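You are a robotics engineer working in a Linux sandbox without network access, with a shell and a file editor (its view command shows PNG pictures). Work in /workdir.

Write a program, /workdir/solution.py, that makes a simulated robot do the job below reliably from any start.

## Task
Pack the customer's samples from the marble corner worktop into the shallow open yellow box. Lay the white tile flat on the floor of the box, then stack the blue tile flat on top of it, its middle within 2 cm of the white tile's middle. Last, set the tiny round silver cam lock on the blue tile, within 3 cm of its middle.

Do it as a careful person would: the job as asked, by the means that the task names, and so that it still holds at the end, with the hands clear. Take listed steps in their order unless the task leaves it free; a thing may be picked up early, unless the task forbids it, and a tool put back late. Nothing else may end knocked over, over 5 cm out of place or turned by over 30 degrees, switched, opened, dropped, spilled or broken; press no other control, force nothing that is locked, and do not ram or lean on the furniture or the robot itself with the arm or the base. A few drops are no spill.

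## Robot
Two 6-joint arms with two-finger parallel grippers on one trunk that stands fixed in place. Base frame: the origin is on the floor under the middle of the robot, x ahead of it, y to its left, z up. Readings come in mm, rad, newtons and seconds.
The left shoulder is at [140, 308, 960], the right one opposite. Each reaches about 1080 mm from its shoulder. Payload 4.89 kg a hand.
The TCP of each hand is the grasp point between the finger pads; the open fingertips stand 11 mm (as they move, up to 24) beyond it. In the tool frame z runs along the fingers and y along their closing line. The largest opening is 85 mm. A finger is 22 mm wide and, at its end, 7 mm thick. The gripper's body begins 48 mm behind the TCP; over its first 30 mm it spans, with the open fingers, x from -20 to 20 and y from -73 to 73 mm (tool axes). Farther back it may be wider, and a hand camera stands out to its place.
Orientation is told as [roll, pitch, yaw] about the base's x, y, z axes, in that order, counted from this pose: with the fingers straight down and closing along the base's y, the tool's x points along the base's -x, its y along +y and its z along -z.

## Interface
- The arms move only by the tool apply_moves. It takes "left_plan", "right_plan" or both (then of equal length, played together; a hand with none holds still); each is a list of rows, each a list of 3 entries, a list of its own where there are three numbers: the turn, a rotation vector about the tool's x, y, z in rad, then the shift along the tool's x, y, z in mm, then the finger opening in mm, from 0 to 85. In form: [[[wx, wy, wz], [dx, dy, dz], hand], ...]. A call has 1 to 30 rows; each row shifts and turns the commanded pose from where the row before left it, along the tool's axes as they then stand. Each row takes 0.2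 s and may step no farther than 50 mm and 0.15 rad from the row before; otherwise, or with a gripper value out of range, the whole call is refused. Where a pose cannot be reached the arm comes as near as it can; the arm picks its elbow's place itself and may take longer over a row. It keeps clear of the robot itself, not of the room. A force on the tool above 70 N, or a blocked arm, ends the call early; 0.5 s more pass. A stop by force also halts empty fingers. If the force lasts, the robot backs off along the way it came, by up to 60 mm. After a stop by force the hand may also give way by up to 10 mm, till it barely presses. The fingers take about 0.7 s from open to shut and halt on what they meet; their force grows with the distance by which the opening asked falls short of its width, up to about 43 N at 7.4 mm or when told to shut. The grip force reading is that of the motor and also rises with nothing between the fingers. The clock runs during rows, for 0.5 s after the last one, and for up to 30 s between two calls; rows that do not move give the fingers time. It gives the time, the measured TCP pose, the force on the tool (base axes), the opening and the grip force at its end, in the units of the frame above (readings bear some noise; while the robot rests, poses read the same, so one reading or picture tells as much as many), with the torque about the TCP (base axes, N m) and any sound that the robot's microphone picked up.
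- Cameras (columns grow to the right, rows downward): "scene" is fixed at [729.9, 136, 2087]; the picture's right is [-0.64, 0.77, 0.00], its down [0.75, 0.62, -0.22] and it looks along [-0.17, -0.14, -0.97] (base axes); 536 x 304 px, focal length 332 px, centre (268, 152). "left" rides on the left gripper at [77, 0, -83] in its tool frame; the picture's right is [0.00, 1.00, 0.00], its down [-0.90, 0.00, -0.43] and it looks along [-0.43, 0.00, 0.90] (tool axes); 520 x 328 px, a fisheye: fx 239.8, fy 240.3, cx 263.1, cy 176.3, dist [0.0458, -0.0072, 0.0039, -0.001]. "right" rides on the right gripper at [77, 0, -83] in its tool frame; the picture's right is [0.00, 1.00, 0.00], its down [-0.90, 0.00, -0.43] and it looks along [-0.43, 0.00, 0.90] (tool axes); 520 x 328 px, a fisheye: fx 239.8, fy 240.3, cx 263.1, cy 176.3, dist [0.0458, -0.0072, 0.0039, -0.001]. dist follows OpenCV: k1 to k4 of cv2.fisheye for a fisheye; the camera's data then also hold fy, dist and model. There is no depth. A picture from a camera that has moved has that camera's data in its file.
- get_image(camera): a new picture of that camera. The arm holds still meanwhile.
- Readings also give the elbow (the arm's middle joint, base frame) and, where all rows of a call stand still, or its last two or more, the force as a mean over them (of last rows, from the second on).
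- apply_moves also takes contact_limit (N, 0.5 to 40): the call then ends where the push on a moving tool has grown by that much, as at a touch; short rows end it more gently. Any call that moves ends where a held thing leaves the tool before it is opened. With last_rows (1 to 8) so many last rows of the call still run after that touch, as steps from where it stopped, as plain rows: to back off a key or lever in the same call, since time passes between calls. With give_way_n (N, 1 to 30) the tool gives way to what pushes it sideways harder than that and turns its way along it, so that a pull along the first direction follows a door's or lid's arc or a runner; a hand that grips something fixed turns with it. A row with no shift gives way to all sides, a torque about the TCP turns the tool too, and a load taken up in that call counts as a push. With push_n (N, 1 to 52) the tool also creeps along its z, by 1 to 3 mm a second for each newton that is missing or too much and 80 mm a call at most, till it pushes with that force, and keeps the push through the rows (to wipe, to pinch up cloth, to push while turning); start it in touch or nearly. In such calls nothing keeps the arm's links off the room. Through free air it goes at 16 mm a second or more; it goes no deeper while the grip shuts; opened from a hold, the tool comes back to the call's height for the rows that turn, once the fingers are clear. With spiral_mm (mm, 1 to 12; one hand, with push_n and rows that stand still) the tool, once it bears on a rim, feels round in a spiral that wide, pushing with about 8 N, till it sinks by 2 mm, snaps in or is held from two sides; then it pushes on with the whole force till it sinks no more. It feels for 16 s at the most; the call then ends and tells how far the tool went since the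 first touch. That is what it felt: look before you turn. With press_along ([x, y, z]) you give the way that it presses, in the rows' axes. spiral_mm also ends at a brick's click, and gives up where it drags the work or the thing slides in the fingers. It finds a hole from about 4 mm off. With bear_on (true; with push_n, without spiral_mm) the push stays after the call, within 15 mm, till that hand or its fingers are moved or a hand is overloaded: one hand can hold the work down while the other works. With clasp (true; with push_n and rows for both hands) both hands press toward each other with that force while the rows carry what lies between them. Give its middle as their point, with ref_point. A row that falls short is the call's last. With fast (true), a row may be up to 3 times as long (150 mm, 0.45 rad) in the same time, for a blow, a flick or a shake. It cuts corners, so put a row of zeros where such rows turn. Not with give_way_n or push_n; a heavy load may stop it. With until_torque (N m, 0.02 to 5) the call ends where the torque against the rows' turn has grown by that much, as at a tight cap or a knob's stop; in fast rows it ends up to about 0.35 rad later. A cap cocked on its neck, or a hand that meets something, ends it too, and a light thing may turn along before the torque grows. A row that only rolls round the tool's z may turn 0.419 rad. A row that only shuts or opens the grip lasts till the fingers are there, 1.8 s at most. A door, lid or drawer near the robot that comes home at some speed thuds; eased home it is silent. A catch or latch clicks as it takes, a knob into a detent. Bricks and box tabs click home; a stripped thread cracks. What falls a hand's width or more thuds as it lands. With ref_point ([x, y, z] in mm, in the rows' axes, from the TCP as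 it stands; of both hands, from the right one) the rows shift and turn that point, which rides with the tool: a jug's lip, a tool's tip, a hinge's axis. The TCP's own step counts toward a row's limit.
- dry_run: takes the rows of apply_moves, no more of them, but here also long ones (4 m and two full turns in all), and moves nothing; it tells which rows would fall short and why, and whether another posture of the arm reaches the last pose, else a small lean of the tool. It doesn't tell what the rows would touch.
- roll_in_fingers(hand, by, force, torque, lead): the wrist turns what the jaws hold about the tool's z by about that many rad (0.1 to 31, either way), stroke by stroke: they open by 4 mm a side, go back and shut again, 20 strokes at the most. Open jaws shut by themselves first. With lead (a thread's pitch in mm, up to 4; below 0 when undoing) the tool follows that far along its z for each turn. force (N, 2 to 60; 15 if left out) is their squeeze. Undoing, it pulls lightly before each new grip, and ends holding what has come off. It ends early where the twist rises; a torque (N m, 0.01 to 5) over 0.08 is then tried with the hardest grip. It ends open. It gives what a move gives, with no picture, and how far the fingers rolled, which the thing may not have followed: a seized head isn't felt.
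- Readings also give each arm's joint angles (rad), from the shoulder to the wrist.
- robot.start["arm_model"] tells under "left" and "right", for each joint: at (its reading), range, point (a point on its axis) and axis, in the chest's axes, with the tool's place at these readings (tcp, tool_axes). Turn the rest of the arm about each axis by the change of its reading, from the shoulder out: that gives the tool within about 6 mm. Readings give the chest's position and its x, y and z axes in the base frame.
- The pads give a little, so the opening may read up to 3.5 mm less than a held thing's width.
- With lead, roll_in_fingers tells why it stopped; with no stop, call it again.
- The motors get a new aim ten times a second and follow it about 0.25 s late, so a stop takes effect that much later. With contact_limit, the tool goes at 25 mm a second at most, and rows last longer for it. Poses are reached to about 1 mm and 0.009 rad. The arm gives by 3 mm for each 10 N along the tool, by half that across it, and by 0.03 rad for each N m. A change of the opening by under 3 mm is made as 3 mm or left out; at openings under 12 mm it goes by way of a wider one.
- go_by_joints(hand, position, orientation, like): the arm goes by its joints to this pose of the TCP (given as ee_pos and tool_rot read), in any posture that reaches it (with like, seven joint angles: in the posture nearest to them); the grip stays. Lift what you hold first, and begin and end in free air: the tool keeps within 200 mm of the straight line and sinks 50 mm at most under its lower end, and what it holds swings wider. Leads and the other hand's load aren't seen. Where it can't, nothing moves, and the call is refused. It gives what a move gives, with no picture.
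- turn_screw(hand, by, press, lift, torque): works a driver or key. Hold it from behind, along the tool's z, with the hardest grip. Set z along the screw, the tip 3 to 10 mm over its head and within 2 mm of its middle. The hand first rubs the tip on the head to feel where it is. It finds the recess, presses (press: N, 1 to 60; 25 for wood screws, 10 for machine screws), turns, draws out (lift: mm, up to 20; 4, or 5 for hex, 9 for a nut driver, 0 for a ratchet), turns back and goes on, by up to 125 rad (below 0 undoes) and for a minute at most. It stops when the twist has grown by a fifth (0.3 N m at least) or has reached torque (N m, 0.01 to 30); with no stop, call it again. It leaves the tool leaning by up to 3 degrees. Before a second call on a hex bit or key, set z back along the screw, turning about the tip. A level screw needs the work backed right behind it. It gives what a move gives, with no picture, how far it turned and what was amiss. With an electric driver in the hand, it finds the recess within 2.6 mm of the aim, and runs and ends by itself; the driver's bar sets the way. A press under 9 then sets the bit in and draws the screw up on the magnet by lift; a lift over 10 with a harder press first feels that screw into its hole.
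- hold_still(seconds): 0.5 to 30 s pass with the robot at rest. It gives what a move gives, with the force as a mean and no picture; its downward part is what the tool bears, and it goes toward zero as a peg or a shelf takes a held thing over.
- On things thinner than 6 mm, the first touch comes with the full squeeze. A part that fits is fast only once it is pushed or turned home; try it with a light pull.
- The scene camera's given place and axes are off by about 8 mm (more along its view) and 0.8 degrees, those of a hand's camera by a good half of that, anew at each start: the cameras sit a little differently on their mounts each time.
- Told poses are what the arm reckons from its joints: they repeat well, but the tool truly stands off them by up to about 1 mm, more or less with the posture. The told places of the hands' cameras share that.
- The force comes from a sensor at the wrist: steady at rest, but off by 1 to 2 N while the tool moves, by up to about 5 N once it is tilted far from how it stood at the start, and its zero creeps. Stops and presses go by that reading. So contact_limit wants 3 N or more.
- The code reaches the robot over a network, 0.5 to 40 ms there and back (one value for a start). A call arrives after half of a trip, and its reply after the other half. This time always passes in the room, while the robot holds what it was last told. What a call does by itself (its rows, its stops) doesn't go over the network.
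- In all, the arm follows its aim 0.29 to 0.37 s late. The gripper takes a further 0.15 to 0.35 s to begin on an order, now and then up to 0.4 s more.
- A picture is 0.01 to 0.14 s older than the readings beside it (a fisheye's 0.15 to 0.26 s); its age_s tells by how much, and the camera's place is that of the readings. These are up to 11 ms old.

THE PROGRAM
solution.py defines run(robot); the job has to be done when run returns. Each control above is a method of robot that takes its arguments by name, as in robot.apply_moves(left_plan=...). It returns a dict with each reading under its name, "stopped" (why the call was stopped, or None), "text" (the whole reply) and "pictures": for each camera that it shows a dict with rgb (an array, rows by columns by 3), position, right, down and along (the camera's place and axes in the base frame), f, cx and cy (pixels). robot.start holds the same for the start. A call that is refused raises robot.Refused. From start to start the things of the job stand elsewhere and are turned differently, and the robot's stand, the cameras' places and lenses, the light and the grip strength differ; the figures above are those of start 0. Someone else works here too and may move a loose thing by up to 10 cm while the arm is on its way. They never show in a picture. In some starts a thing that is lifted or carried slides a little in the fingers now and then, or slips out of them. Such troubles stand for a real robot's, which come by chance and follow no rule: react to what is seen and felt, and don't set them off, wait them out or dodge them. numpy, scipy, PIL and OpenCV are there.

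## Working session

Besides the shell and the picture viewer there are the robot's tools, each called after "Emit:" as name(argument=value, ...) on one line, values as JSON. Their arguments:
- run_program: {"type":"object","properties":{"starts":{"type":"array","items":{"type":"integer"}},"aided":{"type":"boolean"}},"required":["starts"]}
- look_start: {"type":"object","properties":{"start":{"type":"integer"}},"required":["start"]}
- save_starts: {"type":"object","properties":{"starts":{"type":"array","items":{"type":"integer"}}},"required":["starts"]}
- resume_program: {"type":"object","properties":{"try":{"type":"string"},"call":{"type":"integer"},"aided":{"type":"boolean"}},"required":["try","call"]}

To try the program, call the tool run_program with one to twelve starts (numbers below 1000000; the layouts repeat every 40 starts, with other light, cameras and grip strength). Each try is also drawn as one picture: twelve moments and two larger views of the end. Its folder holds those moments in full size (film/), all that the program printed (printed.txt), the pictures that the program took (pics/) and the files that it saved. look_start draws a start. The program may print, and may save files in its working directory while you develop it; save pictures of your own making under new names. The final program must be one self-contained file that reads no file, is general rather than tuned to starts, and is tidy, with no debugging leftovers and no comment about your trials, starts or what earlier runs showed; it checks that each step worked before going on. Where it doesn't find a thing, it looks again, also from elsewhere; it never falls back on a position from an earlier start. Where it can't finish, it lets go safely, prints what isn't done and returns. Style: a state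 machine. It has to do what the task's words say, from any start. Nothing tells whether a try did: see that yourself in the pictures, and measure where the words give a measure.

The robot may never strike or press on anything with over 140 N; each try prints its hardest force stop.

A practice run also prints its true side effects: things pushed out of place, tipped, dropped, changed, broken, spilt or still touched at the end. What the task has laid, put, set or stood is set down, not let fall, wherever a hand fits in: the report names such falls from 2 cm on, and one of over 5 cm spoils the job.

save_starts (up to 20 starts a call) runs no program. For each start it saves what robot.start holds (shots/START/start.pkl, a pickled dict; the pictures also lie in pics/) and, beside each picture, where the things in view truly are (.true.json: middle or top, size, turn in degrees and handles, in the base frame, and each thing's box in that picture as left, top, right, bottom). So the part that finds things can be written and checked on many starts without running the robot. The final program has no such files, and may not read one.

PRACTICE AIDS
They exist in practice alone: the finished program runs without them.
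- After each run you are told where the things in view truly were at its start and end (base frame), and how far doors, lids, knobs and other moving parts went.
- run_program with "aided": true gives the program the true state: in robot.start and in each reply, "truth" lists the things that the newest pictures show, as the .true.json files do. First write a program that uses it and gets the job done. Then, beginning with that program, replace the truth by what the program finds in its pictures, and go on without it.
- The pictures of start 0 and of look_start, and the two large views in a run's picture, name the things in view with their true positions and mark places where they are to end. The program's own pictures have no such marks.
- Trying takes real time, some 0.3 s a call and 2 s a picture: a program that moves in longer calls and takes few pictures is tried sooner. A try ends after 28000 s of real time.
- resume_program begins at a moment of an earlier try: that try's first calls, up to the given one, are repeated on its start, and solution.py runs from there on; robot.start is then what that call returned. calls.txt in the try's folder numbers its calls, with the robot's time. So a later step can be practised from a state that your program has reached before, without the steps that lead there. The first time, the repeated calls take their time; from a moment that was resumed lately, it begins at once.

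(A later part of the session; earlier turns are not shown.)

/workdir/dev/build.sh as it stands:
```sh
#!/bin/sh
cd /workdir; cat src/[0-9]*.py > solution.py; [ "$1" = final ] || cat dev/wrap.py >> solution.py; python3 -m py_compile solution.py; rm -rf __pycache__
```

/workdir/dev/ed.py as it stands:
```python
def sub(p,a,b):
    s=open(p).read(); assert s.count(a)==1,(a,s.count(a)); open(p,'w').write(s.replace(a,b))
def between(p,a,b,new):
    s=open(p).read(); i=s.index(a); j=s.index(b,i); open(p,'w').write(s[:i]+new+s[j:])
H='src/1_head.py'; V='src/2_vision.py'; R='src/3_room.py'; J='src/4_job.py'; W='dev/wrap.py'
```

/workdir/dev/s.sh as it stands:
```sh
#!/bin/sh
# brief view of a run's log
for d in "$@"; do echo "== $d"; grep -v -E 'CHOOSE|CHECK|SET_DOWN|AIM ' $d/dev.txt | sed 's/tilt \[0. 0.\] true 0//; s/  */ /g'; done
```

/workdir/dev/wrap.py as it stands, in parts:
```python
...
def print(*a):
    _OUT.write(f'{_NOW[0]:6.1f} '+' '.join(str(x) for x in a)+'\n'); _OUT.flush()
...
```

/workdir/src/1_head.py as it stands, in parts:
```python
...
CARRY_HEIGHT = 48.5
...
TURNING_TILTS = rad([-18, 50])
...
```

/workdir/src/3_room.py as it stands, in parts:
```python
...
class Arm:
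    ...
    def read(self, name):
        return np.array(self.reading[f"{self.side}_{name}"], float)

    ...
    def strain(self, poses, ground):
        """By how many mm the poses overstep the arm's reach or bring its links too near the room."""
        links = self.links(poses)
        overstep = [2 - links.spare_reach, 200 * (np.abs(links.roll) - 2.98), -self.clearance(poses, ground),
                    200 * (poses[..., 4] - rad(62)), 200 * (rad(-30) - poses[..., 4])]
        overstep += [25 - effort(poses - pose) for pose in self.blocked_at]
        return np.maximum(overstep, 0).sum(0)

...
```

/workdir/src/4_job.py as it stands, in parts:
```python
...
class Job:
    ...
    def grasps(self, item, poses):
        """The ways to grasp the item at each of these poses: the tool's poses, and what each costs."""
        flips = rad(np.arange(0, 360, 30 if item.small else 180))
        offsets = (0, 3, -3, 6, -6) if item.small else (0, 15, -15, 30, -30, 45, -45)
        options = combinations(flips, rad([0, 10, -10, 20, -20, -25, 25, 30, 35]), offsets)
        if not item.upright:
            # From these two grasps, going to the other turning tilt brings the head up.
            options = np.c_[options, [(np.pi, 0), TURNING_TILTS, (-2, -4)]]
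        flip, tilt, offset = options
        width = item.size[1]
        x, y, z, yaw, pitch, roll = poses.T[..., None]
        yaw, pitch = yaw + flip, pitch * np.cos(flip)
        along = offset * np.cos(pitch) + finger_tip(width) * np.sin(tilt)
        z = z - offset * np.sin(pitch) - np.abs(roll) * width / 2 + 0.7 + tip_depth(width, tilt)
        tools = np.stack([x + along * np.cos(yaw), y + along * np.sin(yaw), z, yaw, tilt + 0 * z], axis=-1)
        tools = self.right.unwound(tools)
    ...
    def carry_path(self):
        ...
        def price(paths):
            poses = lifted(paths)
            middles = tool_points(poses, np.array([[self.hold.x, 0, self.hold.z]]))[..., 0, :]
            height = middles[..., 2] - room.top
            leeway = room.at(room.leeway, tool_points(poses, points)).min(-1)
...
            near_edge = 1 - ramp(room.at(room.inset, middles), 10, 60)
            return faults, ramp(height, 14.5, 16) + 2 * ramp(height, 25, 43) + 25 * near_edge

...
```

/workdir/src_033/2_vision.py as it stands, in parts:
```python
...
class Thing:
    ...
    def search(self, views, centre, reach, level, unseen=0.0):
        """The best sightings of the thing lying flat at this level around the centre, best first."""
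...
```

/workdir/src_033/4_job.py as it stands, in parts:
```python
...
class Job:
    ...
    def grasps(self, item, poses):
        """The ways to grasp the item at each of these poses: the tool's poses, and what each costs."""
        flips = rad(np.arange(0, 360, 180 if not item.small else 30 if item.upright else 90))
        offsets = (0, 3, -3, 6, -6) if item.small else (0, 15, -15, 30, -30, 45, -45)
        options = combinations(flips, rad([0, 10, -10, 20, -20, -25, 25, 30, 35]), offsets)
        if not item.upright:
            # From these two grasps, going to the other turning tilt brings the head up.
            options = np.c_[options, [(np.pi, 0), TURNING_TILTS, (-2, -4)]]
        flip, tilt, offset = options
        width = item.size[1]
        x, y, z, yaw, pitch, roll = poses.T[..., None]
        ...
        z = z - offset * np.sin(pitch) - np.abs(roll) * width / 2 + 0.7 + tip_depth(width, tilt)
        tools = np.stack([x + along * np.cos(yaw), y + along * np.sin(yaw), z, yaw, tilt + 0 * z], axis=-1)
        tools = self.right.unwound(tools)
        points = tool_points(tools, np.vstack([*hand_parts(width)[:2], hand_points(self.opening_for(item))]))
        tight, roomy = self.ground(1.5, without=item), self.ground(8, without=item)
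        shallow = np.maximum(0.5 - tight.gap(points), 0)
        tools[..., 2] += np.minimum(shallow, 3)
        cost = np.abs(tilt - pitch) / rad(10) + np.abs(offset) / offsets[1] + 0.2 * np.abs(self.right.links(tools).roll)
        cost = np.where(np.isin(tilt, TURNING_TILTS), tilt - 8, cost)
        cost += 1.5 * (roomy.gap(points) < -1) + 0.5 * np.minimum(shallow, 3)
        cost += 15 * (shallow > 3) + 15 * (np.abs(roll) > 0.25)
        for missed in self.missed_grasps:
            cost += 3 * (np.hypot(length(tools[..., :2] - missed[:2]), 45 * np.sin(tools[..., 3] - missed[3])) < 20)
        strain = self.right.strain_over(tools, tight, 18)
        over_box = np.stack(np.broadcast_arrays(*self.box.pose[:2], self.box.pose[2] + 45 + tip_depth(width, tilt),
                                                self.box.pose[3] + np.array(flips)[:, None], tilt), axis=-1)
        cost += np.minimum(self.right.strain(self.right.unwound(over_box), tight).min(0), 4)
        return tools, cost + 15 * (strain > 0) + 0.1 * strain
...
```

```bash
cd /workdir; cat > /tmp/e.py <<'EOF'
exec(open('dev/ed.py').read())
sub(J,"""            faults = 8 * arm.strain(poses, ground) + np.maximum(height - CARRY_HEIGHT, 0) + 2 * np.maximum(22 - leeway, 0)
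""","""            faults = 8 * arm.strain(poses, ground) + 2 * np.maximum(22 - leeway, 0)
            faults += np.maximum(height - CARRY_HEIGHT, 0)
""")
sub(J,"180 if not item.small else 30 if item.upright else 90))","30 if item.small else 180))")
sub(J,"""        cost = np.where(np.isin(tilt, TURNING_TILTS), tilt - 8, cost)
""","""        if not item.upright:
            cost = np.where(np.isin(tilt, TURNING_TILTS), tilt - 8, cost + 4 * np.abs(np.sin(2 * flip)))
""")
EOF
python3 /tmp/e.py; awk 'length>120' src/*.py; timeout 100 python3 dev/simjob.py 322 323; dev/build.sh
```

```text
1 of 1
```

Emit:
run_program(starts=[138,178,167,165,175,203,205,207,215,218,168,164], aided=true)

```text
start 138: the program ran to its end; ended at 148 s after 97 calls; force stops 0; side effects: none; picture: runs/038_start138/film.png
truly, at the start (base frame, mm): wall tile middle [964.0, 36.0, 934.0], turned -82.0 degrees; kit tray top [475.0, -219.0, 934.0], turned 172.0 degrees; wall tile middle [717.0, -276.0, 934.0], turned -90.0 degrees; cam lock middle [665.0, -459.0, 936.0], turned -112.0 degrees; kit tray middle [475.0, -219.0, 947.0], turned 172.0 degrees; left base top drawer middle [498.0, -343.0, 787.0], slid to 0.0 (shut 0.0, open 380.0); hinge plate middle [695.0, -448.0, 1412.0], turned -176.0 degrees
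truly, at the end (base frame, mm): wall tile middle [477.0, -219.0, 938.0], turned -98.0 degrees; kit tray top [475.0, -219.0, 934.0], turned 172.0 degrees; wall tile middle [476.0, -216.0, 946.0], turned -98.0 degrees; cam lock middle [476.0, -215.0, 956.0], turned -130.0 degrees; kit tray middle [475.0, -219.0, 947.0], turned 172.0 degrees; left base top drawer middle [498.0, -343.0, 787.0], slid to 0.0 (shut 0.0, open 380.0); hinge plate middle [695.0, -448.0, 1412.0], turned -176.0 degrees
truly, parts that move: left base top drawer slides from 0 (shut) to 380 (open) mm: 0 at the start, 0 to 0 on the way, 0 at the end
Both tiles and the cam lock are packed. | cpu 19 MB 312 pushes 0 surveys 1 end 362.0

start 178: the program ran to its end; ended at 152 s after 96 calls; force stops 0; side effects: none; picture: runs/038_start178/film.png
truly, at the start (base frame, mm): wall tile middle [964.0, 36.0, 934.0], turned -82.0 degrees; kit tray top [475.0, -219.0, 934.0], turned 172.0 degrees; wall tile middle [717.0, -276.0, 934.0], turned -90.0 degrees; kit tray middle [475.0, -219.0, 947.0], turned 172.0 degrees
truly, at the end (base frame, mm): wall tile middle [478.0, -220.0, 938.0], turned -98.0 degrees; kit tray top [475.0, -219.0, 934.0], turned 172.0 degrees; wall tile middle [480.0, -221.0, 946.0], turned -98.0 degrees; cam lock middle [480.0, -221.0, 956.0], turned -124.0 degrees; kit tray middle [475.0, -219.0, 947.0], turned 172.0 degrees; left base top drawer middle [498.0, -343.0, 787.0], slid to 0.0 (shut 0.0, open 380.0); hinge plate middle [695.0, -448.0, 1412.0], turned -176.0 degrees
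truly, parts that move: left base top drawer slides from 0 (shut) to 380 (open) mm: 0 at the start, 0 to 0 on the way, 0 at the end
Both tiles and the cam lock are packed. | cpu 20 MB 310 pushes 0 surveys 1 end 358.0

start 167: the program ran to its end; ended at 156 s after 97 calls; force stops 0; side effects: none; picture: runs/038_start167/film.png
truly, at the start (base frame, mm): wall tile middle [752.0, 53.0, 934.0], turned 67.0 degrees; kit tray top [477.0, -210.0, 934.0], turned 132.0 degrees; wall tile middle [755.0, -292.0, 934.0], turned -90.0 degrees; cam lock middle [677.0, -431.0, 936.0], turned 37.0 degrees; kit tray middle [477.0, -210.0, 947.0], turned 132.0 degrees; left base top drawer middle [498.0, -343.0, 787.0], slid to 0.0 (shut 0.0, open 380.0)
truly, at the end (base frame, mm): wall tile middle [478.0, -210.0, 938.0], turned 41.0 degrees; kit tray top [477.0, -210.0, 934.0], turned 132.0 degrees; wall tile middle [479.0, -209.0, 946.0], turned -139.0 degrees; cam lock middle [479.0, -207.0, 956.0], turned 52.0 degrees; kit tray middle [477.0, -210.0, 947.0], turned 132.0 degrees; left base top drawer middle [498.0, -343.0, 787.0], slid to 0.0 (shut 0.0, open 380.0)
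truly, parts that move: left base top drawer slides from 0 (shut) to 380 (open) mm: 0 at the start, 0 to 0 on the way, 0 at the end; right sink cupboard door turns from 0 (shut) to 100 (open) degrees: 0 at the start, 0 to 0 on the way, 0 at the end
Both tiles and the cam lock are packed. | cpu 21 MB 310 pushes 0 surveys 1 end 362.0

start 165: the program ran to its end; ended at 190 s after 114 calls; force stops 0; side effects: none; picture: runs/038_start165/film.png
truly, at the start (base frame, mm): wall tile middle [1025.0, 45.0, 934.0], turned 62.0 degrees; kit tray top [529.0, -309.0, 934.0], turned 57.0 degrees; wall tile middle [750.0, -206.0, 934.0], turned -90.0 degrees; cam lock middle [683.0, -459.0, 936.0], turned -153.0 degrees; kit tray middle [529.0, -309.0, 947.0], turned 57.0 degrees; hinge plate middle [695.0, -448.0, 1412.0], turned -176.0 degrees
truly, at the end (base frame, mm): kit tray top [529.0, -309.0, 934.0], turned 57.0 degrees; wall tile middle [526.0, -310.0, 946.0], turned -33.0 degrees; cam lock middle [526.0, -311.0, 956.0], turned -157.0 degrees; kit tray middle [529.0, -309.0, 947.0], turned 57.0 degrees; left base top drawer middle [498.0, -343.0, 787.0], slid to 0.0 (shut 0.0, open 380.0); hinge plate middle [695.0, -448.0, 1412.0], turned -176.0 degrees; faucet carton middle [993.0, -390.0, 1005.0], turned 171.0 degrees
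truly, parts that move: left base top drawer slides from 0 (shut) to 380 (open) mm: 0 at the start, 0 to 0 on the way, 0 at the end; left base middle drawer slides from 0 (shut) to 380 (open) mm: 0 at the start, 0 to 0 on the way, 0 at the end
Both tiles and the cam lock are packed. | cpu 23 MB 307 pushes 1 surveys 1 end 360.0

start 175: the program ran to its end; ended at 209 s after 118 calls; force stops 0; side effects: none; picture: runs/038_start175/film.png
truly, at the start (base frame, mm): wall tile middle [949.0, 27.0, 934.0], turned -138.0 degrees; kit tray top [650.0, -376.0, 934.0], turned -78.0 degrees; wall tile middle [630.0, -151.0, 934.0], turned -90.0 degrees; left base top drawer middle [498.0, -343.0, 787.0], slid to 0.0 (shut 0.0, open 380.0); kit tray middle [650.0, -376.0, 947.0], turned -78.0 degrees
truly, at the end (base frame, mm): kit tray top [650.0, -376.0, 934.0], turned -78.0 degrees; wall tile middle [653.0, -380.0, 946.0], turned -168.0 degrees; cam lock middle [653.0, -380.0, 956.0], turned -118.0 degrees; kit tray middle [650.0, -376.0, 947.0], turned -78.0 degrees; left base top drawer middle [498.0, -343.0, 787.0], slid to 0.0 (shut 0.0, open 380.0); faucet carton middle [995.0, -390.0, 1005.0], turned 171.0 degrees
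truly, parts that move: left base top drawer slides from 0 (shut) to 380 (open) mm: 0 at the start, 0 to 0 on the way, 0 at the end
Both tiles and the cam lock are packed. | cpu 25 MB 307 pushes 1 surveys 1 end 362.0

start 203: the program ran to its end; ended at 190 s after 120 calls; force stops 0; side effects: none; picture: runs/038_start203/film.png
truly, at the start (base frame, mm): wall tile middle [925.0, 47.0, 934.0], turned 63.0 degrees; kit tray top [448.0, -218.0, 934.0], turned 119.0 degrees; wall tile middle [750.0, -74.0, 934.0], turned -90.0 degrees; kit tray middle [448.0, -218.0, 947.0], turned 119.0 degrees
truly, at the end (base frame, mm): wall tile middle [448.0, -219.0, 938.0], turned 29.0 degrees; kit tray top [448.0, -218.0, 934.0], turned 119.0 degrees; wall tile middle [449.0, -221.0, 946.0], turned -151.0 degrees; cam lock middle [448.0, -219.0, 956.0], turned 21.0 degrees; kit tray middle [448.0, -218.0, 947.0], turned 119.0 degrees; left base top drawer middle [498.0, -343.0, 787.0], slid to 0.0 (shut 0.0, open 380.0)
truly, parts that move: left base top drawer slides from 0 (shut) to 380 (open) mm: 0 at the start, 0 to 0 on the way, 0 at the end
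The fingers didn't get hold of the cam lock. / Both tiles and the cam lock are packed. | cpu 23 MB 314 pushes 0 surveys 1 end 360.0

start 205: the program ran to its end; ended at 187 s after 116 calls; force stops 0; side effects: none; picture: runs/038_start205/film.png
truly, at the start (base frame, mm): wall tile middle [1025.0, 45.0, 934.0], turned 62.0 degrees; kit tray top [529.0, -309.0, 934.0], turned 57.0 degrees; wall tile middle [750.0, -206.0, 934.0], turned -90.0 degrees; cam lock middle [683.0, -459.0, 936.0], turned -153.0 degrees; kit tray middle [529.0, -309.0, 947.0], turned 57.0 degrees; left base top drawer middle [498.0, -343.0, 787.0], slid to 0.0 (shut 0.0, open 380.0)
truly, at the end (base frame, mm): wall tile middle [527.0, -310.0, 938.0], turned -33.0 degrees; kit tray top [529.0, -309.0, 934.0], turned 57.0 degrees; wall tile middle [526.0, -308.0, 946.0], turned -33.0 degrees; cam lock middle [526.0, -307.0, 956.0], turned -157.0 degrees; kit tray middle [529.0, -309.0, 947.0], turned 57.0 degrees; left base top drawer middle [498.0, -343.0, 787.0], slid to 0.0 (shut 0.0, open 380.0); faucet carton middle [993.0, -390.0, 1005.0], turned 171.0 degrees
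truly, parts that move: left base top drawer slides from 0 (shut) to 380 (open) mm: 0 at the start, 0 to 0 on the way, 0 at the end; left base middle drawer slides from 0 (shut) to 380 (open) mm: 0 at the start, 0 to 0 on the way, 0 at the end
Both tiles and the cam lock are packed. | cpu 23 MB 312 pushes 1 surveys 1 end 362.0

start 207: the program ran to its end; ended at 191 s after 119 calls; force stops 0; side effects: none; picture: runs/038_start207/film.png
truly, at the start (base frame, mm): wall tile middle [752.0, 53.0, 934.0], turned 67.0 degrees; kit tray top [477.0, -210.0, 934.0], turned 132.0 degrees; wall tile middle [755.0, -292.0, 934.0], turned -90.0 degrees; cam lock middle [677.0, -431.0, 936.0], turned 37.0 degrees; kit tray middle [477.0, -210.0, 947.0], turned 132.0 degrees
truly, at the end (base frame, mm): wall tile middle [477.0, -211.0, 938.0], turned 41.0 degrees; kit tray top [477.0, -210.0, 934.0], turned 132.0 degrees; wall tile middle [476.0, -211.0, 946.0], turned -139.0 degrees; cam lock middle [477.0, -212.0, 956.0], turned 52.0 degrees; kit tray middle [477.0, -210.0, 947.0], turned 132.0 degrees; left base top drawer middle [498.0, -343.0, 787.0], slid to 0.0 (shut 0.0, open 380.0)
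truly, parts that move: left base top drawer slides from 0 (shut) to 380 (open) mm: 0 at the start, 0 to 0 on the way, 0 at the end; right sink cupboard door turns from 0 (shut) to 100 (open) degrees: 0 at the start, 0 to 0 on the way, 0 at the end
A move in CARRY failed: there is no clear way for the / Both tiles and the cam lock are packed. | cpu 25 MB 312 pushes 0 surveys 1 end 362.0

start 215: the program ran to its end; ended at 301 s after 172 calls; force stops 0; side effects: none; picture: runs/038_start215/film.png
truly, at the start (base frame, mm): wall tile middle [949.0, 27.0, 934.0], turned -138.0 degrees; kit tray top [650.0, -376.0, 934.0], turned -78.0 degrees; wall tile middle [630.0, -151.0, 934.0], turned -90.0 degrees; cam lock middle [511.0, -443.0, 936.0], turned -130.0 degrees; kit tray middle [650.0, -376.0, 947.0], turned -78.0 degrees; left base top drawer middle [498.0, -343.0, 787.0], slid to 0.0 (shut 0.0, open 380.0); hinge plate middle [695.0, -448.0, 1412.0], turned -176.0 degrees
truly, at the end (base frame, mm): wall tile middle [650.0, -377.0, 938.0], turned -168.0 degrees; kit tray top [650.0, -376.0, 934.0], turned -78.0 degrees; wall tile middle [650.0, -378.0, 946.0], turned -168.0 degrees; cam lock middle [650.0, -380.0, 956.0], turned -105.0 degrees; kit tray middle [650.0, -376.0, 947.0], turned -78.0 degrees; faucet carton middle [995.0, -390.0, 1005.0], turned 171.0 degrees; left base top drawer middle [498.0, -343.0, 787.0], slid to 0.0 (shut 0.0, open 380.0); hinge plate middle [695.0, -448.0, 1412.0], turned -176.0 degrees
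truly, parts that move: left base top drawer slides from 0 (shut) to 380 (open) mm: 0 at the start, 0 to 0 on the way, 0 at the end
The blue tile slipped out of the fingers. / The blue tile slipped out of the fingers. / The blue tile slipped out of the fingers. / Both tiles and the cam lock are packed. | cpu 38 MB 322 pushes 1 surveys 1 end 362.0

start 218: the program ran to its end; ended at 177 s after 114 calls; force stops 0; side effects: none; picture: runs/038_start218/film.png
truly, at the start (base frame, mm): wall tile middle [964.0, 36.0, 934.0], turned -82.0 degrees; kit tray top [475.0, -219.0, 934.0], turned 172.0 degrees; wall tile middle [717.0, -276.0, 934.0], turned -90.0 degrees; kit tray middle [475.0, -219.0, 947.0], turned 172.0 degrees
truly, at the end (base frame, mm): wall tile middle [475.0, -218.0, 938.0], turned -98.0 degrees; kit tray top [475.0, -219.0, 934.0], turned 172.0 degrees; wall tile middle [474.0, -216.0, 946.0], turned -98.0 degrees; cam lock middle [475.0, -217.0, 956.0], turned -128.0 degrees; kit tray middle [475.0, -219.0, 947.0], turned 172.0 degrees; left base top drawer middle [498.0, -343.0, 787.0], slid to 0.0 (shut 0.0, open 380.0); hinge plate middle [695.0, -448.0, 1412.0], turned -176.0 degrees
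truly, parts that move: left base top drawer slides from 0 (shut) to 380 (open) mm: 0 at the start, 0 to 0 on the way, 0 at the end
The white tile slipped out of the fingers. / Both tiles and the cam lock are packed. | cpu 22 MB 314 pushes 0 surveys 1 end 362.0

start 168: the program ran to its end; ended at 163 s after 98 calls; force stops 0; side effects: none; picture: runs/038_start168/film.png
truly, at the start (base frame, mm): wall tile middle [947.0, 44.0, 934.0], turned -105.0 degrees; kit tray top [698.0, -280.0, 934.0], turned 147.0 degrees; wall tile middle [849.0, -77.0, 934.0], turned -90.0 degrees; cam lock middle [667.0, -456.0, 936.0], turned -10.0 degrees; hinge plate middle [745.0, -448.0, 1412.0], turned -176.0 degrees; kit tray middle [698.0, -280.0, 947.0], turned 147.0 degrees
truly, at the end (base frame, mm): wall tile middle [699.0, -282.0, 938.0], turned -124.0 degrees; kit tray top [698.0, -280.0, 934.0], turned 147.0 degrees; wall tile middle [699.0, -283.0, 946.0], turned -123.0 degrees; cam lock middle [699.0, -284.0, 956.0], turned -13.0 degrees; kit tray middle [698.0, -280.0, 947.0], turned 147.0 degrees; left base top drawer middle [548.0, -343.0, 787.0], slid to 0.0 (shut 0.0, open 380.0); faucet carton middle [1081.0, -390.0, 1005.0], turned 171.0 degrees; hinge plate middle [745.0, -448.0, 1412.0], turned -176.0 degrees
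truly, parts that move: left base top drawer slides from 0 (shut) to 380 (open) mm: 0 at the start, 0 to 0 on the way, 0 at the end
Both tiles and the cam lock are packed. | cpu 21 MB 309 pushes 0 surveys 1 end 412.0

start 164: the program ran to its end; ended at 188 s after 117 calls; force stops 0; side effects: none; picture: runs/038_start164/film.png
truly, at the start (base frame, mm): wall tile middle [858.0, 22.0, 934.0], turned -165.0 degrees; kit tray top [622.0, -274.0, 934.0], turned 74.0 degrees; wall tile middle [834.0, -156.0, 934.0], turned -90.0 degrees; cam lock middle [753.0, -263.0, 936.0], turned 131.0 degrees; kit tray middle [622.0, -274.0, 947.0], turned 74.0 degrees; left base top drawer middle [548.0, -343.0, 787.0], slid to 0.0 (shut 0.0, open 380.0)
truly, at the end (base frame, mm): wall tile middle [623.0, -274.0, 938.0], turned 164.0 degrees; kit tray top [622.0, -274.0, 934.0], turned 74.0 degrees; wall tile middle [623.0, -272.0, 946.0], turned -16.0 degrees; cam lock middle [623.0, -273.0, 956.0], turned 149.0 degrees; kit tray middle [622.0, -274.0, 947.0], turned 74.0 degrees; left base top drawer middle [548.0, -343.0, 787.0], slid to 0.0 (shut 0.0, open 380.0); hinge plate middle [745.0, -448.0, 1412.0], turned -176.0 degrees
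truly, parts that move: left base top drawer slides from 0 (shut) to 380 (open) mm: 0 at the start, 0 to 0 on the way, 0 at the end
The blue tile slipped out of the fingers. / Both tiles and the cam lock are packed. | cpu 25 MB 312 pushes 0 surveys 1 end 412.0
```

```bash
cd /workdir; grep -h -E "NOTE|   key" runs/038_*/dev.txt | cut -c8-75 | sed 's/[0-9.-]\+/#/g; s/\[.*//' | sort | uniq -c | sort -rn | head; python3 - <<'EOF'
import glob,re,collections
d=collections.defaultdict(list)
for f in glob.glob('/workdir/runs/0[23]*/printed.txt'):
    m=re.search(r'end (\d+)\.\d$',open(f).read().strip())
    if m: d[int(re.search(r'start(\d+)',f)[1])%40].append(int(m[1]))
for k in sorted(d): print(k,min(d[k]),max(d[k]),len(d[k]),end=' | ')
EOF
echo; dev/s.sh runs/038_start207 | grep -B4 -A8 "failed" | cut -c1-140; cp -r src src_038
```

```text
     12    key right_mean force 
     12    key left_mean force 
0 462 464 4 | 1 376 384 4 | 2 510 514 6 | 3 360 364 5 | 4 370 412 4 | 5 360 362 9 | 6 460 464 5 | 7 360 364 7 | 8 372 414 5 | 9 462 464 4 | 10 460 462 4 | 11 462 464 5 | 12 460 464 5 | 13 462 462 4 | 14 462 464 4 | 15 360 364 5 | 16 462 464 4 | 17 460 462 6 | 18 358 364 8 | 19 460 464 9 | 
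 62.2 key left_mean force [0.18, 0.35, -0.57] [750.9, 53.4, 963.8] [ 0.3 -0.1 -23. ]
 62.2 key right_mean force [-0.04, -0.37, 0.58] [750.9, 53.4, 963.8] [ 0.3 -0.1 -23. ]
 64.3 feel False F 2.4 1.3 above end; pose [750.5 53.1 940.3] [-22.9 0.1]
 66.4 CARRY WHITE 
 66.4 A move in CARRY failed: there is no clear way for the load
 66.4 RECOVER WHITE 
 66.4 CARRY WHITE aside
 74.1 feel True F -1.2 7.3 above end; pose [ 700.2 -140.3 946.1] [ 0.2 -0.2]
 80.9 truth white [752.0, 53.0, 934.0] -> [702.0, -141.0, 934.0] 90.0 tilt 0
 80.9 find box v11 n1 0.64 [ 476.9 -210.7 931.9] err [-0.5 0.6 2.4] -0.7 
 85.2 find white tile v12 n1 0.73 [ 700.9 -141.3 931.9] err [1.1 0.3 1.9] 1.0 
 88.3 find blue tile v13 n1 0.85 [ 754.9 -292.8 931.9] err [-0.1 -0.8 1.9] 0.2 
 88.3 LOCATE WHITE 
```

```bash
cd /workdir && cat dev/build.sh && dev/build.sh final && wc -l solution.py && diff -rq src src_038; python -c "import ast;ast.parse(open('solution.py').read())"; grep -n "truth\|open(\|pickle" solution.py | head
```

```text
#!/bin/sh
cd /workdir; cat src/[0-9]*.py > solution.py; [ "$1" = final ] || cat dev/wrap.py >> solution.py; python3 -m py_compile solution.py; rm -rf __pycache__
1442 solution.py
```

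Emit:
run_program(starts=[20,21,22,23,24,25,26,27,28,29], aided=false)

```text
start 20: the program ran to its end; ended at 211 s after 128 calls; force stops 0; side effects: none; picture: runs/039_start20/film.png
truly, at the start (base frame, mm): wall tile middle [842.0, 257.0, 934.0], turned 163.0 degrees; kit tray top [551.0, -406.0, 934.0], turned -31.0 degrees; wall tile middle [834.0, -153.0, 934.0], turned -90.0 degrees; cam lock middle [727.0, -381.0, 936.0], turned -160.0 degrees; kit tray middle [551.0, -406.0, 947.0], turned -31.0 degrees
truly, at the end (base frame, mm): wall tile middle [842.0, 257.0, 934.0], turned 163.0 degrees; kit tray top [551.0, -406.0, 934.0], turned -31.0 degrees; wall tile middle [759.0, -180.0, 934.0], turned -91.0 degrees; cam lock middle [727.0, -381.0, 936.0], turned -160.0 degrees; kit tray middle [551.0, -406.0, 947.0], turned -31.0 degrees; left base top drawer middle [597.0, -344.0, 787.0], slid to 0.0 (shut 0.0, open 380.0)
truly, parts that move: left base top drawer slides from 0 (shut) to 380 (open) mm: 0 at the start, 0 to 0 on the way, 0 at the end
The white tile wasn't found.
The white tile wasn't found.
The white tile wasn't found.
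The white tile wasn't found.
Not packed as asked: white tile, blue tile, cam lock.

start 21: the program ran to its end; ended at 171 s after 98 calls; force stops 0; side effects: none; picture: runs/039_start21/film.png
truly, at the start (base frame, mm): wall tile middle [766.0, 8.0, 934.0], turned 38.0 degrees; kit tray top [553.0, -367.0, 934.0], turned -82.0 degrees; wall tile middle [914.0, -154.0, 934.0], turned -90.0 degrees; cam lock middle [713.0, -388.0, 936.0], turned 32.0 degrees; kit tray middle [553.0, -367.0, 947.0], turned -82.0 degrees
truly, at the end (base frame, mm): wall tile middle [554.0, -369.0, 938.0], turned 8.0 degrees; kit tray top [553.0, -367.0, 934.0], turned -82.0 degrees; wall tile middle [555.0, -371.0, 946.0], turned -171.0 degrees; cam lock middle [554.0, -372.0, 956.0], turned 42.0 degrees; kit tray middle [553.0, -367.0, 947.0], turned -82.0 degrees; left base top drawer middle [498.0, -343.0, 787.0], slid to 0.0 (shut 0.0, open 380.0)
truly, parts that move: left base top drawer slides from 0 (shut) to 380 (open) mm: 0 at the start, 0 to 0 on the way, 0 at the end; left base middle drawer slides from 0 (shut) to 380 (open) mm: 0 at the start, 0 to 0 on the way, 0 at the end
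Both tiles and the cam lock are packed.

start 22: the program ran to its end; ended at 337 s after 190 calls; force stops 0; side effects: none; picture: runs/039_start22/film.png
truly, at the start (base frame, mm): wall tile middle [1015.0, 12.0, 934.0], turned -129.0 degrees; kit tray top [530.0, -446.0, 934.0], turned -96.0 degrees; wall tile middle [762.0, -29.0, 934.0], turned -90.0 degrees; cam lock middle [811.0, -270.0, 936.0], turned 180.0 degrees; kit tray middle [530.0, -446.0, 947.0], turned -96.0 degrees
truly, at the end (base frame, mm): wall tile middle [530.0, -448.0, 938.0], turned 174.0 degrees; kit tray top [530.0, -446.0, 934.0], turned -96.0 degrees; wall tile middle [530.0, -448.0, 946.0], turned -6.0 degrees; cam lock middle [531.0, -447.0, 956.0], turned 174.0 degrees; kit tray middle [530.0, -446.0, 947.0], turned -96.0 degrees; left base top drawer middle [498.0, -343.0, 787.0], slid to 0.0 (shut 0.0, open 380.0)
truly, parts that move: left base top drawer slides from 0 (shut) to 380 (open) mm: 0 at the start, 0 to 0 on the way, 0 at the end; left base middle drawer slides from 0 (shut) to 380 (open) mm: 0 at the start, 0 to 0 on the way, 0 at the end
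The white tile slipped out of the fingers.
The white tile slipped out of the fingers.
The blue tile slipped out of the fingers.
The blue tile didn't come to rest where it should.
The blue tile slipped out of the fingers.
The blue tile slipped out of the fingers.
Both tiles and the cam lock are packed.

start 23: the program ran to its end; ended at 208 s after 117 calls; force stops 0; side effects: none; picture: runs/039_start23/film.png
truly, at the start (base frame, mm): wall tile middle [1029.0, 3.0, 934.0], turned 74.0 degrees; kit tray top [453.0, -306.0, 934.0], turned 63.0 degrees; wall tile middle [843.0, -45.0, 934.0], turned -90.0 degrees; cam lock middle [657.0, -398.0, 936.0], turned 153.0 degrees; kit tray middle [453.0, -306.0, 947.0], turned 63.0 degrees
truly, at the end (base frame, mm): kit tray top [453.0, -306.0, 934.0], turned 63.0 degrees; wall tile middle [451.0, -309.0, 946.0], turned -28.0 degrees; cam lock middle [451.0, -310.0, 956.0], turned 155.0 degrees; kit tray middle [453.0, -306.0, 947.0], turned 63.0 degrees; left base top drawer middle [498.0, -343.0, 787.0], slid to 0.0 (shut 0.0, open 380.0)
truly, parts that move: left base top drawer slides from 0 (shut) to 380 (open) mm: 0 at the start, 0 to 0 on the way, 0 at the end; left base middle drawer slides from 0 (shut) to 380 (open) mm: 0 at the start, 0 to 0 on the way, 0 at the end
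Both tiles and the cam lock are packed.

start 24: the program ran to its end; ended at 203 s after 121 calls; force stops 0; side effects: none; picture: runs/039_start24/film.png
truly, at the start (base frame, mm): wall tile middle [888.0, 47.0, 934.0], turned 165.0 degrees; kit tray top [504.0, -344.0, 934.0], turned -115.0 degrees; wall tile middle [782.0, -168.0, 934.0], turned -90.0 degrees; cam lock middle [759.0, -467.0, 936.0], turned -127.0 degrees; kit tray middle [504.0, -344.0, 947.0], turned -115.0 degrees
truly, at the end (base frame, mm): wall tile middle [505.0, -345.0, 938.0], turned 156.0 degrees; kit tray top [504.0, -344.0, 934.0], turned -115.0 degrees; wall tile middle [505.0, -344.0, 946.0], turned -26.0 degrees; cam lock middle [506.0, -344.0, 956.0], turned -131.0 degrees; kit tray middle [504.0, -344.0, 947.0], turned -115.0 degrees; left base top drawer middle [548.0, -343.0, 787.0], slid to 0.0 (shut 0.0, open 380.0)
truly, parts that move: left base top drawer slides from 0 (shut) to 380 (open) mm: 0 at the start, 0 to 0 on the way, 0 at the end; left base middle drawer slides from 0 (shut) to 380 (open) mm: 0 at the start, 0 to 0 on the way, 0 at the end
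Both tiles and the cam lock are packed.

start 25: the program ran to its end; ended at 116 s after 74 calls; force stops 0; side effects: none; picture: runs/039_start25/film.png
truly, at the start (base frame, mm): wall tile middle [904.0, 233.0, 934.0], turned -173.0 degrees; kit tray top [640.0, -233.0, 934.0], turned -21.0 degrees; wall tile middle [906.0, -79.0, 934.0], turned -90.0 degrees; cam lock middle [720.0, -428.0, 936.0], turned -37.0 degrees; kit tray middle [640.0, -233.0, 947.0], turned -21.0 degrees; left base top drawer middle [647.0, -344.0, 787.0], slid to 0.0 (shut 0.0, open 380.0)
truly, at the end (base frame, mm): wall tile middle [888.0, 183.0, 934.0], turned -174.0 degrees; kit tray top [640.0, -233.0, 934.0], turned -21.0 degrees; wall tile middle [906.0, -79.0, 934.0], turned -90.0 degrees; cam lock middle [720.0, -428.0, 936.0], turned -37.0 degrees; kit tray middle [640.0, -233.0, 947.0], turned -21.0 degrees; left base top drawer middle [647.0, -344.0, 787.0], slid to 0.0 (shut 0.0, open 380.0)
truly, parts that move: left base top drawer slides from 0 (shut) to 380 (open) mm: 0 at the start, 0 to 0 on the way, 0 at the end
The fingers didn't get hold of the white tile.
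The fingers didn't get hold of the white tile.
Not packed as asked: white tile, blue tile, cam lock.

start 26: the program ran to its end; ended at 181 s after 118 calls; force stops 0; side effects: none; picture: runs/039_start26/film.png
truly, at the start (base frame, mm): wall tile middle [876.0, 68.0, 934.0], turned 95.0 degrees; kit tray top [542.0, -219.0, 934.0], turned -13.0 degrees; wall tile middle [770.0, -190.0, 934.0], turned -90.0 degrees; cam lock middle [583.0, -438.0, 936.0], turned -62.0 degrees; kit tray middle [542.0, -219.0, 947.0], turned -13.0 degrees; left base top drawer middle [548.0, -343.0, 787.0], slid to 0.0 (shut 0.0, open 380.0)
truly, at the end (base frame, mm): wall tile middle [545.0, -220.0, 938.0], turned 76.0 degrees; kit tray top [542.0, -219.0, 934.0], turned -13.0 degrees; wall tile middle [546.0, -219.0, 946.0], turned -103.0 degrees; cam lock middle [546.0, -219.0, 956.0], turned -91.0 degrees; kit tray middle [542.0, -219.0, 947.0], turned -13.0 degrees; left base top drawer middle [548.0, -343.0, 787.0], slid to 0.0 (shut 0.0, open 380.0); hinge plate middle [745.0, -448.0, 1412.0], turned -176.0 degrees
truly, parts that move: left base top drawer slides from 0 (shut) to 380 (open) mm: 0 at the start, 0 to 0 on the way, 0 at the end
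The cam lock slipped out of the fingers.
Both tiles and the cam lock are packed.

start 27: the program ran to its end; ended at 309 s after 172 calls; force stops 0; side effects: none; picture: runs/039_start27/film.png
truly, at the start (base frame, mm): wall tile middle [839.0, 140.0, 934.0], turned 26.0 degrees; kit tray top [580.0, -190.0, 934.0], turned -90.0 degrees; wall tile middle [792.0, -212.0, 934.0], turned -90.0 degrees; cam lock middle [551.0, -332.0, 936.0], turned 143.0 degrees; kit tray middle [580.0, -190.0, 947.0], turned -90.0 degrees
truly, at the end (base frame, mm): wall tile middle [580.0, -191.0, 938.0], turned 0.0 degrees; kit tray top [580.0, -190.0, 934.0], turned -90.0 degrees; wall tile middle [579.0, -192.0, 946.0], turned -180.0 degrees; cam lock middle [579.0, -193.0, 956.0], turned 141.0 degrees; kit tray middle [580.0, -190.0, 947.0], turned -90.0 degrees; left base top drawer middle [597.0, -344.0, 787.0], slid to 0.0 (shut 0.0, open 380.0); faucet carton middle [1042.0, -331.0, 1005.0], turned 171.0 degrees
truly, parts that move: left base top drawer slides from 0 (shut) to 380 (open) mm: 0 at the start, 0 to 0 on the way, 0 at the end; left base middle drawer slides from 0 (shut) to 380 (open) mm: 0 at the start, 0 to 0 on the way, 0 at the end
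A finger came down on the white tile or on something beside it.
Both tiles and the cam lock are packed.

start 28: the program ran to its end; ended at 356 s after 193 calls; force stops 0; side effects: none; picture: runs/039_start28/film.png
truly, at the start (base frame, mm): wall tile middle [1044.0, 87.0, 934.0], turned 98.0 degrees; kit tray top [475.0, -316.0, 934.0], turned -107.0 degrees; wall tile middle [836.0, -109.0, 934.0], turned -90.0 degrees; cam lock middle [647.0, -295.0, 936.0], turned -37.0 degrees; kit tray middle [475.0, -316.0, 947.0], turned -107.0 degrees
truly, at the end (base frame, mm): wall tile middle [474.0, -316.0, 938.0], turned -18.0 degrees; kit tray top [475.0, -316.0, 934.0], turned -107.0 degrees; wall tile middle [474.0, -312.0, 946.0], turned -18.0 degrees; cam lock middle [474.0, -311.0, 956.0], turned -30.0 degrees; kit tray middle [475.0, -316.0, 947.0], turned -107.0 degrees; left base top drawer middle [498.0, -343.0, 787.0], slid to 0.0 (shut 0.0, open 380.0); hinge plate middle [695.0, -448.0, 1412.0], turned -176.0 degrees
truly, parts that move: left base top drawer slides from 0 (shut) to 380 (open) mm: 0 at the start, 0 to 0 on the way, 0 at the end; left base middle drawer slides from 0 (shut) to 380 (open) mm: 0 at the start, 0 to 0 on the way, 0 at the end
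The blue tile slipped out of the fingers.
Both tiles and the cam lock are packed.

start 29: the program ran to its end; ended at 215 s after 139 calls; force stops 0; side effects: kit tray was pushed out of place; picture: runs/039_start29/film.png
truly, at the start (base frame, mm): wall tile middle [951.0, 21.0, 934.0], turned 134.0 degrees; kit tray top [568.0, -393.0, 934.0], turned -98.0 degrees; wall tile middle [720.0, -167.0, 934.0], turned -90.0 degrees; cam lock middle [661.0, -237.0, 936.0], turned -61.0 degrees; kit tray middle [568.0, -393.0, 947.0], turned -98.0 degrees; left base top drawer middle [548.0, -343.0, 787.0], slid to 0.0 (shut 0.0, open 380.0)
truly, at the end (base frame, mm): wall tile middle [597.0, -445.0, 938.0], turned -175.0 degrees; kit tray top [597.0, -444.0, 934.0], turned -85.0 degrees; wall tile middle [597.0, -441.0, 946.0], turned 5.0 degrees; cam lock middle [597.0, -439.0, 956.0], turned -55.0 degrees; kit tray middle [597.0, -444.0, 947.0], turned -85.0 degrees; left base top drawer middle [548.0, -343.0, 787.0], slid to 0.0 (shut 0.0, open 380.0); faucet carton middle [992.0, -433.0, 1005.0], turned 171.0 degrees
truly, parts that move: left base top drawer slides from 0 (shut) to 380 (open) mm: 0 at the start, 0 to 0 on the way, 0 at the end; left base middle drawer slides from 0 (shut) to 380 (open) mm: 0 at the start, 0 to 0 on the way, 0 at the end
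The blue tile didn't come to rest where it should.
Both tiles and the cam lock are packed.
```

View /workdir/runs/039_start20/film.png

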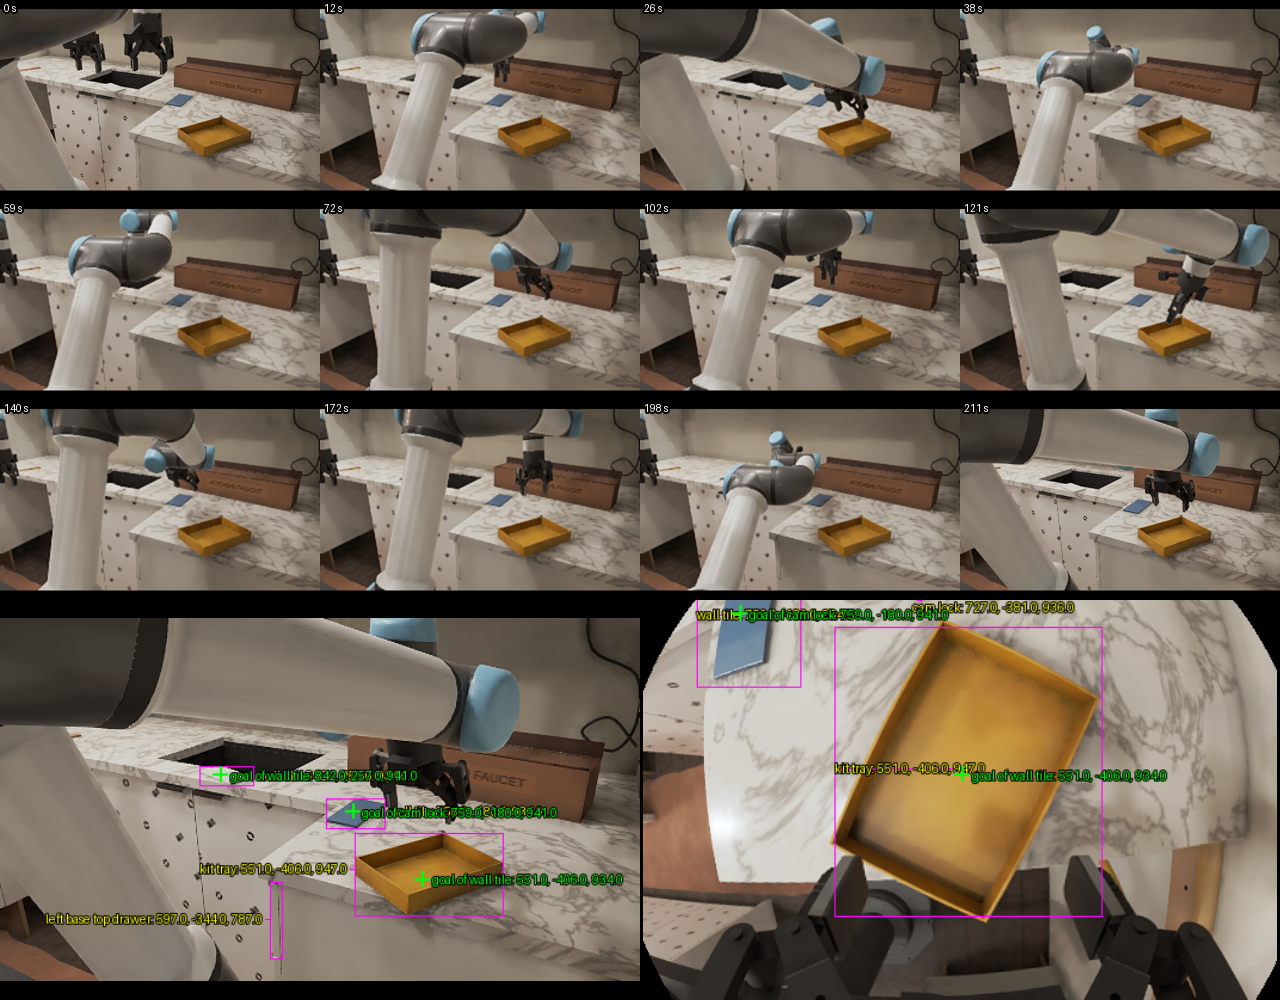

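```bash
cd /workdir && ls runs/039_start20 runs/039_start20/pics | head -120; cat runs/039_start20/calls.txt | head -140
```

```text
runs/039_start20:
calls.txt
film
film.png
pics
printed.txt
solution.py

runs/039_start20/pics:
000_left.json
000_left.png
000_right.json
000_right.png
000_scene.json
000_scene.png
007_right.json
007_right.png
011_right.json
011_right.png
014_right.json
014_right.png
018_right.json
018_right.png
021_right.json
021_right.png
025_right.json
025_right.png
028_right.json
028_right.png
032_right.json
032_right.png
035_right.json
035_right.png
039_right.json
039_right.png
043_right.json
043_right.png
046_right.json
046_right.png
050_right.json
050_right.png
053_right.json
053_right.png
057_right.json
057_right.png
060_right.json
060_right.png
064_right.json
064_right.png
067_right.json
067_right.png
071_right.json
071_right.png
074_right.json
074_right.png
078_right.json
078_right.png
082_right.json
082_right.png
085_right.json
085_right.png
089_right.json
089_right.png
092_right.json
092_right.png
097_right.json
097_right.png
102_right.json
102_right.png
106_right.json
106_right.png
109_right.json
109_right.png
112_right.json
112_right.png
116_right.json
116_right.png
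119_right.json
119_right.png
122_right.json
122_right.png
126_right.json
126_right.png
129_right.json
129_right.png
132_right.json
132_right.png
136_right.json
136_right.png
139_right.json
139_right.png
142_right.json
142_right.png
145_right.json
145_right.png
1 1.3 s apply_moves
2 2.7 s apply_moves
3 5.8 s apply_moves
4 7.3 s apply_moves
5 8.3 s hold_still
6 8.3 s get_image
7 11.7 s apply_moves
8 12.7 s hold_still
9 12.8 s get_image
10 14.9 s apply_moves
11 15.9 s hold_still
12 15.9 s get_image
13 19.6 s apply_moves
14 20.6 s hold_still
15 20.6 s get_image
16 23.2 s apply_moves
17 24.2 s hold_still
18 24.2 s get_image
19 26.4 s apply_moves
20 27.4 s hold_still
21 27.4 s get_image
22 29.3 s apply_moves
23 30.4 s hold_still
24 30.4 s get_image
25 32.3 s apply_moves
26 33.4 s hold_still
27 33.4 s get_image
28 35.3 s apply_moves
29 36.4 s hold_still
30 36.4 s get_image
31 38.0 s apply_moves
32 39.0 s hold_still
33 39.1 s get_image
34 52.0 s apply_moves
35 53.0 s hold_still
36 53.0 s get_image
37 55.4 s apply_moves
38 56.4 s hold_still
39 56.4 s get_image
40 58.5 s apply_moves
41 59.6 s hold_still
42 59.6 s get_image
43 62.5 s apply_moves
44 63.5 s hold_still
45 63.5 s get_image
46 66.2 s apply_moves
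47 67.2 s hold_still
48 67.2 s get_image
49 69.3 s apply_moves
50 70.4 s hold_still
51 70.4 s get_image
52 72.3 s apply_moves
53 73.3 s hold_still
54 73.4 s get_image
55 75.3 s apply_moves
56 76.3 s hold_still
57 76.4 s get_image
58 79.2 s apply_moves
59 80.2 s hold_still
60 80.3 s get_image
61 82.7 s apply_moves
62 83.7 s hold_still
63 83.7 s get_image
64 96.4 s apply_moves
65 97.4 s hold_still
66 97.4 s get_image
67 100.7 s apply_moves
68 101.7 s hold_still
69 101.7 s get_image
70 103.9 s apply_moves
71 104.9 s hold_still
72 104.9 s get_image
73 108.5 s apply_moves
74 109.6 s hold_still
75 109.6 s get_image
76 113.0 s apply_moves
77 114.1 s hold_still
78 114.1 s get_image
79 121.1 s apply_moves
80 124.3 s apply_moves
81 125.3 s hold_still
82 125.3 s get_image
83 132.3 s apply_moves
84 136.8 s apply_moves
85 137.8 s hold_still
86 137.8 s get_image
87 139.8 s apply_moves
88 140.8 s hold_still
89 140.8 s get_image
90 143.0 s apply_moves
91 144.0 s hold_still
92 144.0 s get_image
93 145.6 s apply_moves
94 146.6 s hold_still
95 146.6 s get_image
96 159.8 s apply_moves
97 160.8 s hold_still
98 160.9 s get_image
99 163.4 s apply_moves
100 164.5 s hold_still
101 164.5 s get_image
102 166.9 s apply_moves
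103 167.9 s hold_still
104 167.9 s get_image
105 171.6 s apply_moves
106 172.6 s hold_still
107 172.6 s get_image
108 176.1 s apply_moves
109 177.1 s hold_still
110 177.1 s get_image
111 179.2 s apply_moves
112 180.3 s hold_still
113 180.3 s get_image
114 182.2 s apply_moves
115 183.3 s hold_still
116 183.3 s get_image
117 185.2 s apply_moves
118 186.2 s hold_still
119 186.3 s get_image
120 188.2 s apply_moves
121 189.2 s hold_still
122 189.2 s get_image
123 190.8 s apply_moves
124 191.8 s hold_still
125 191.8 s get_image
126 198.3 s apply_moves
127 205.2 s apply_moves
128 210.5 s apply_moves
```

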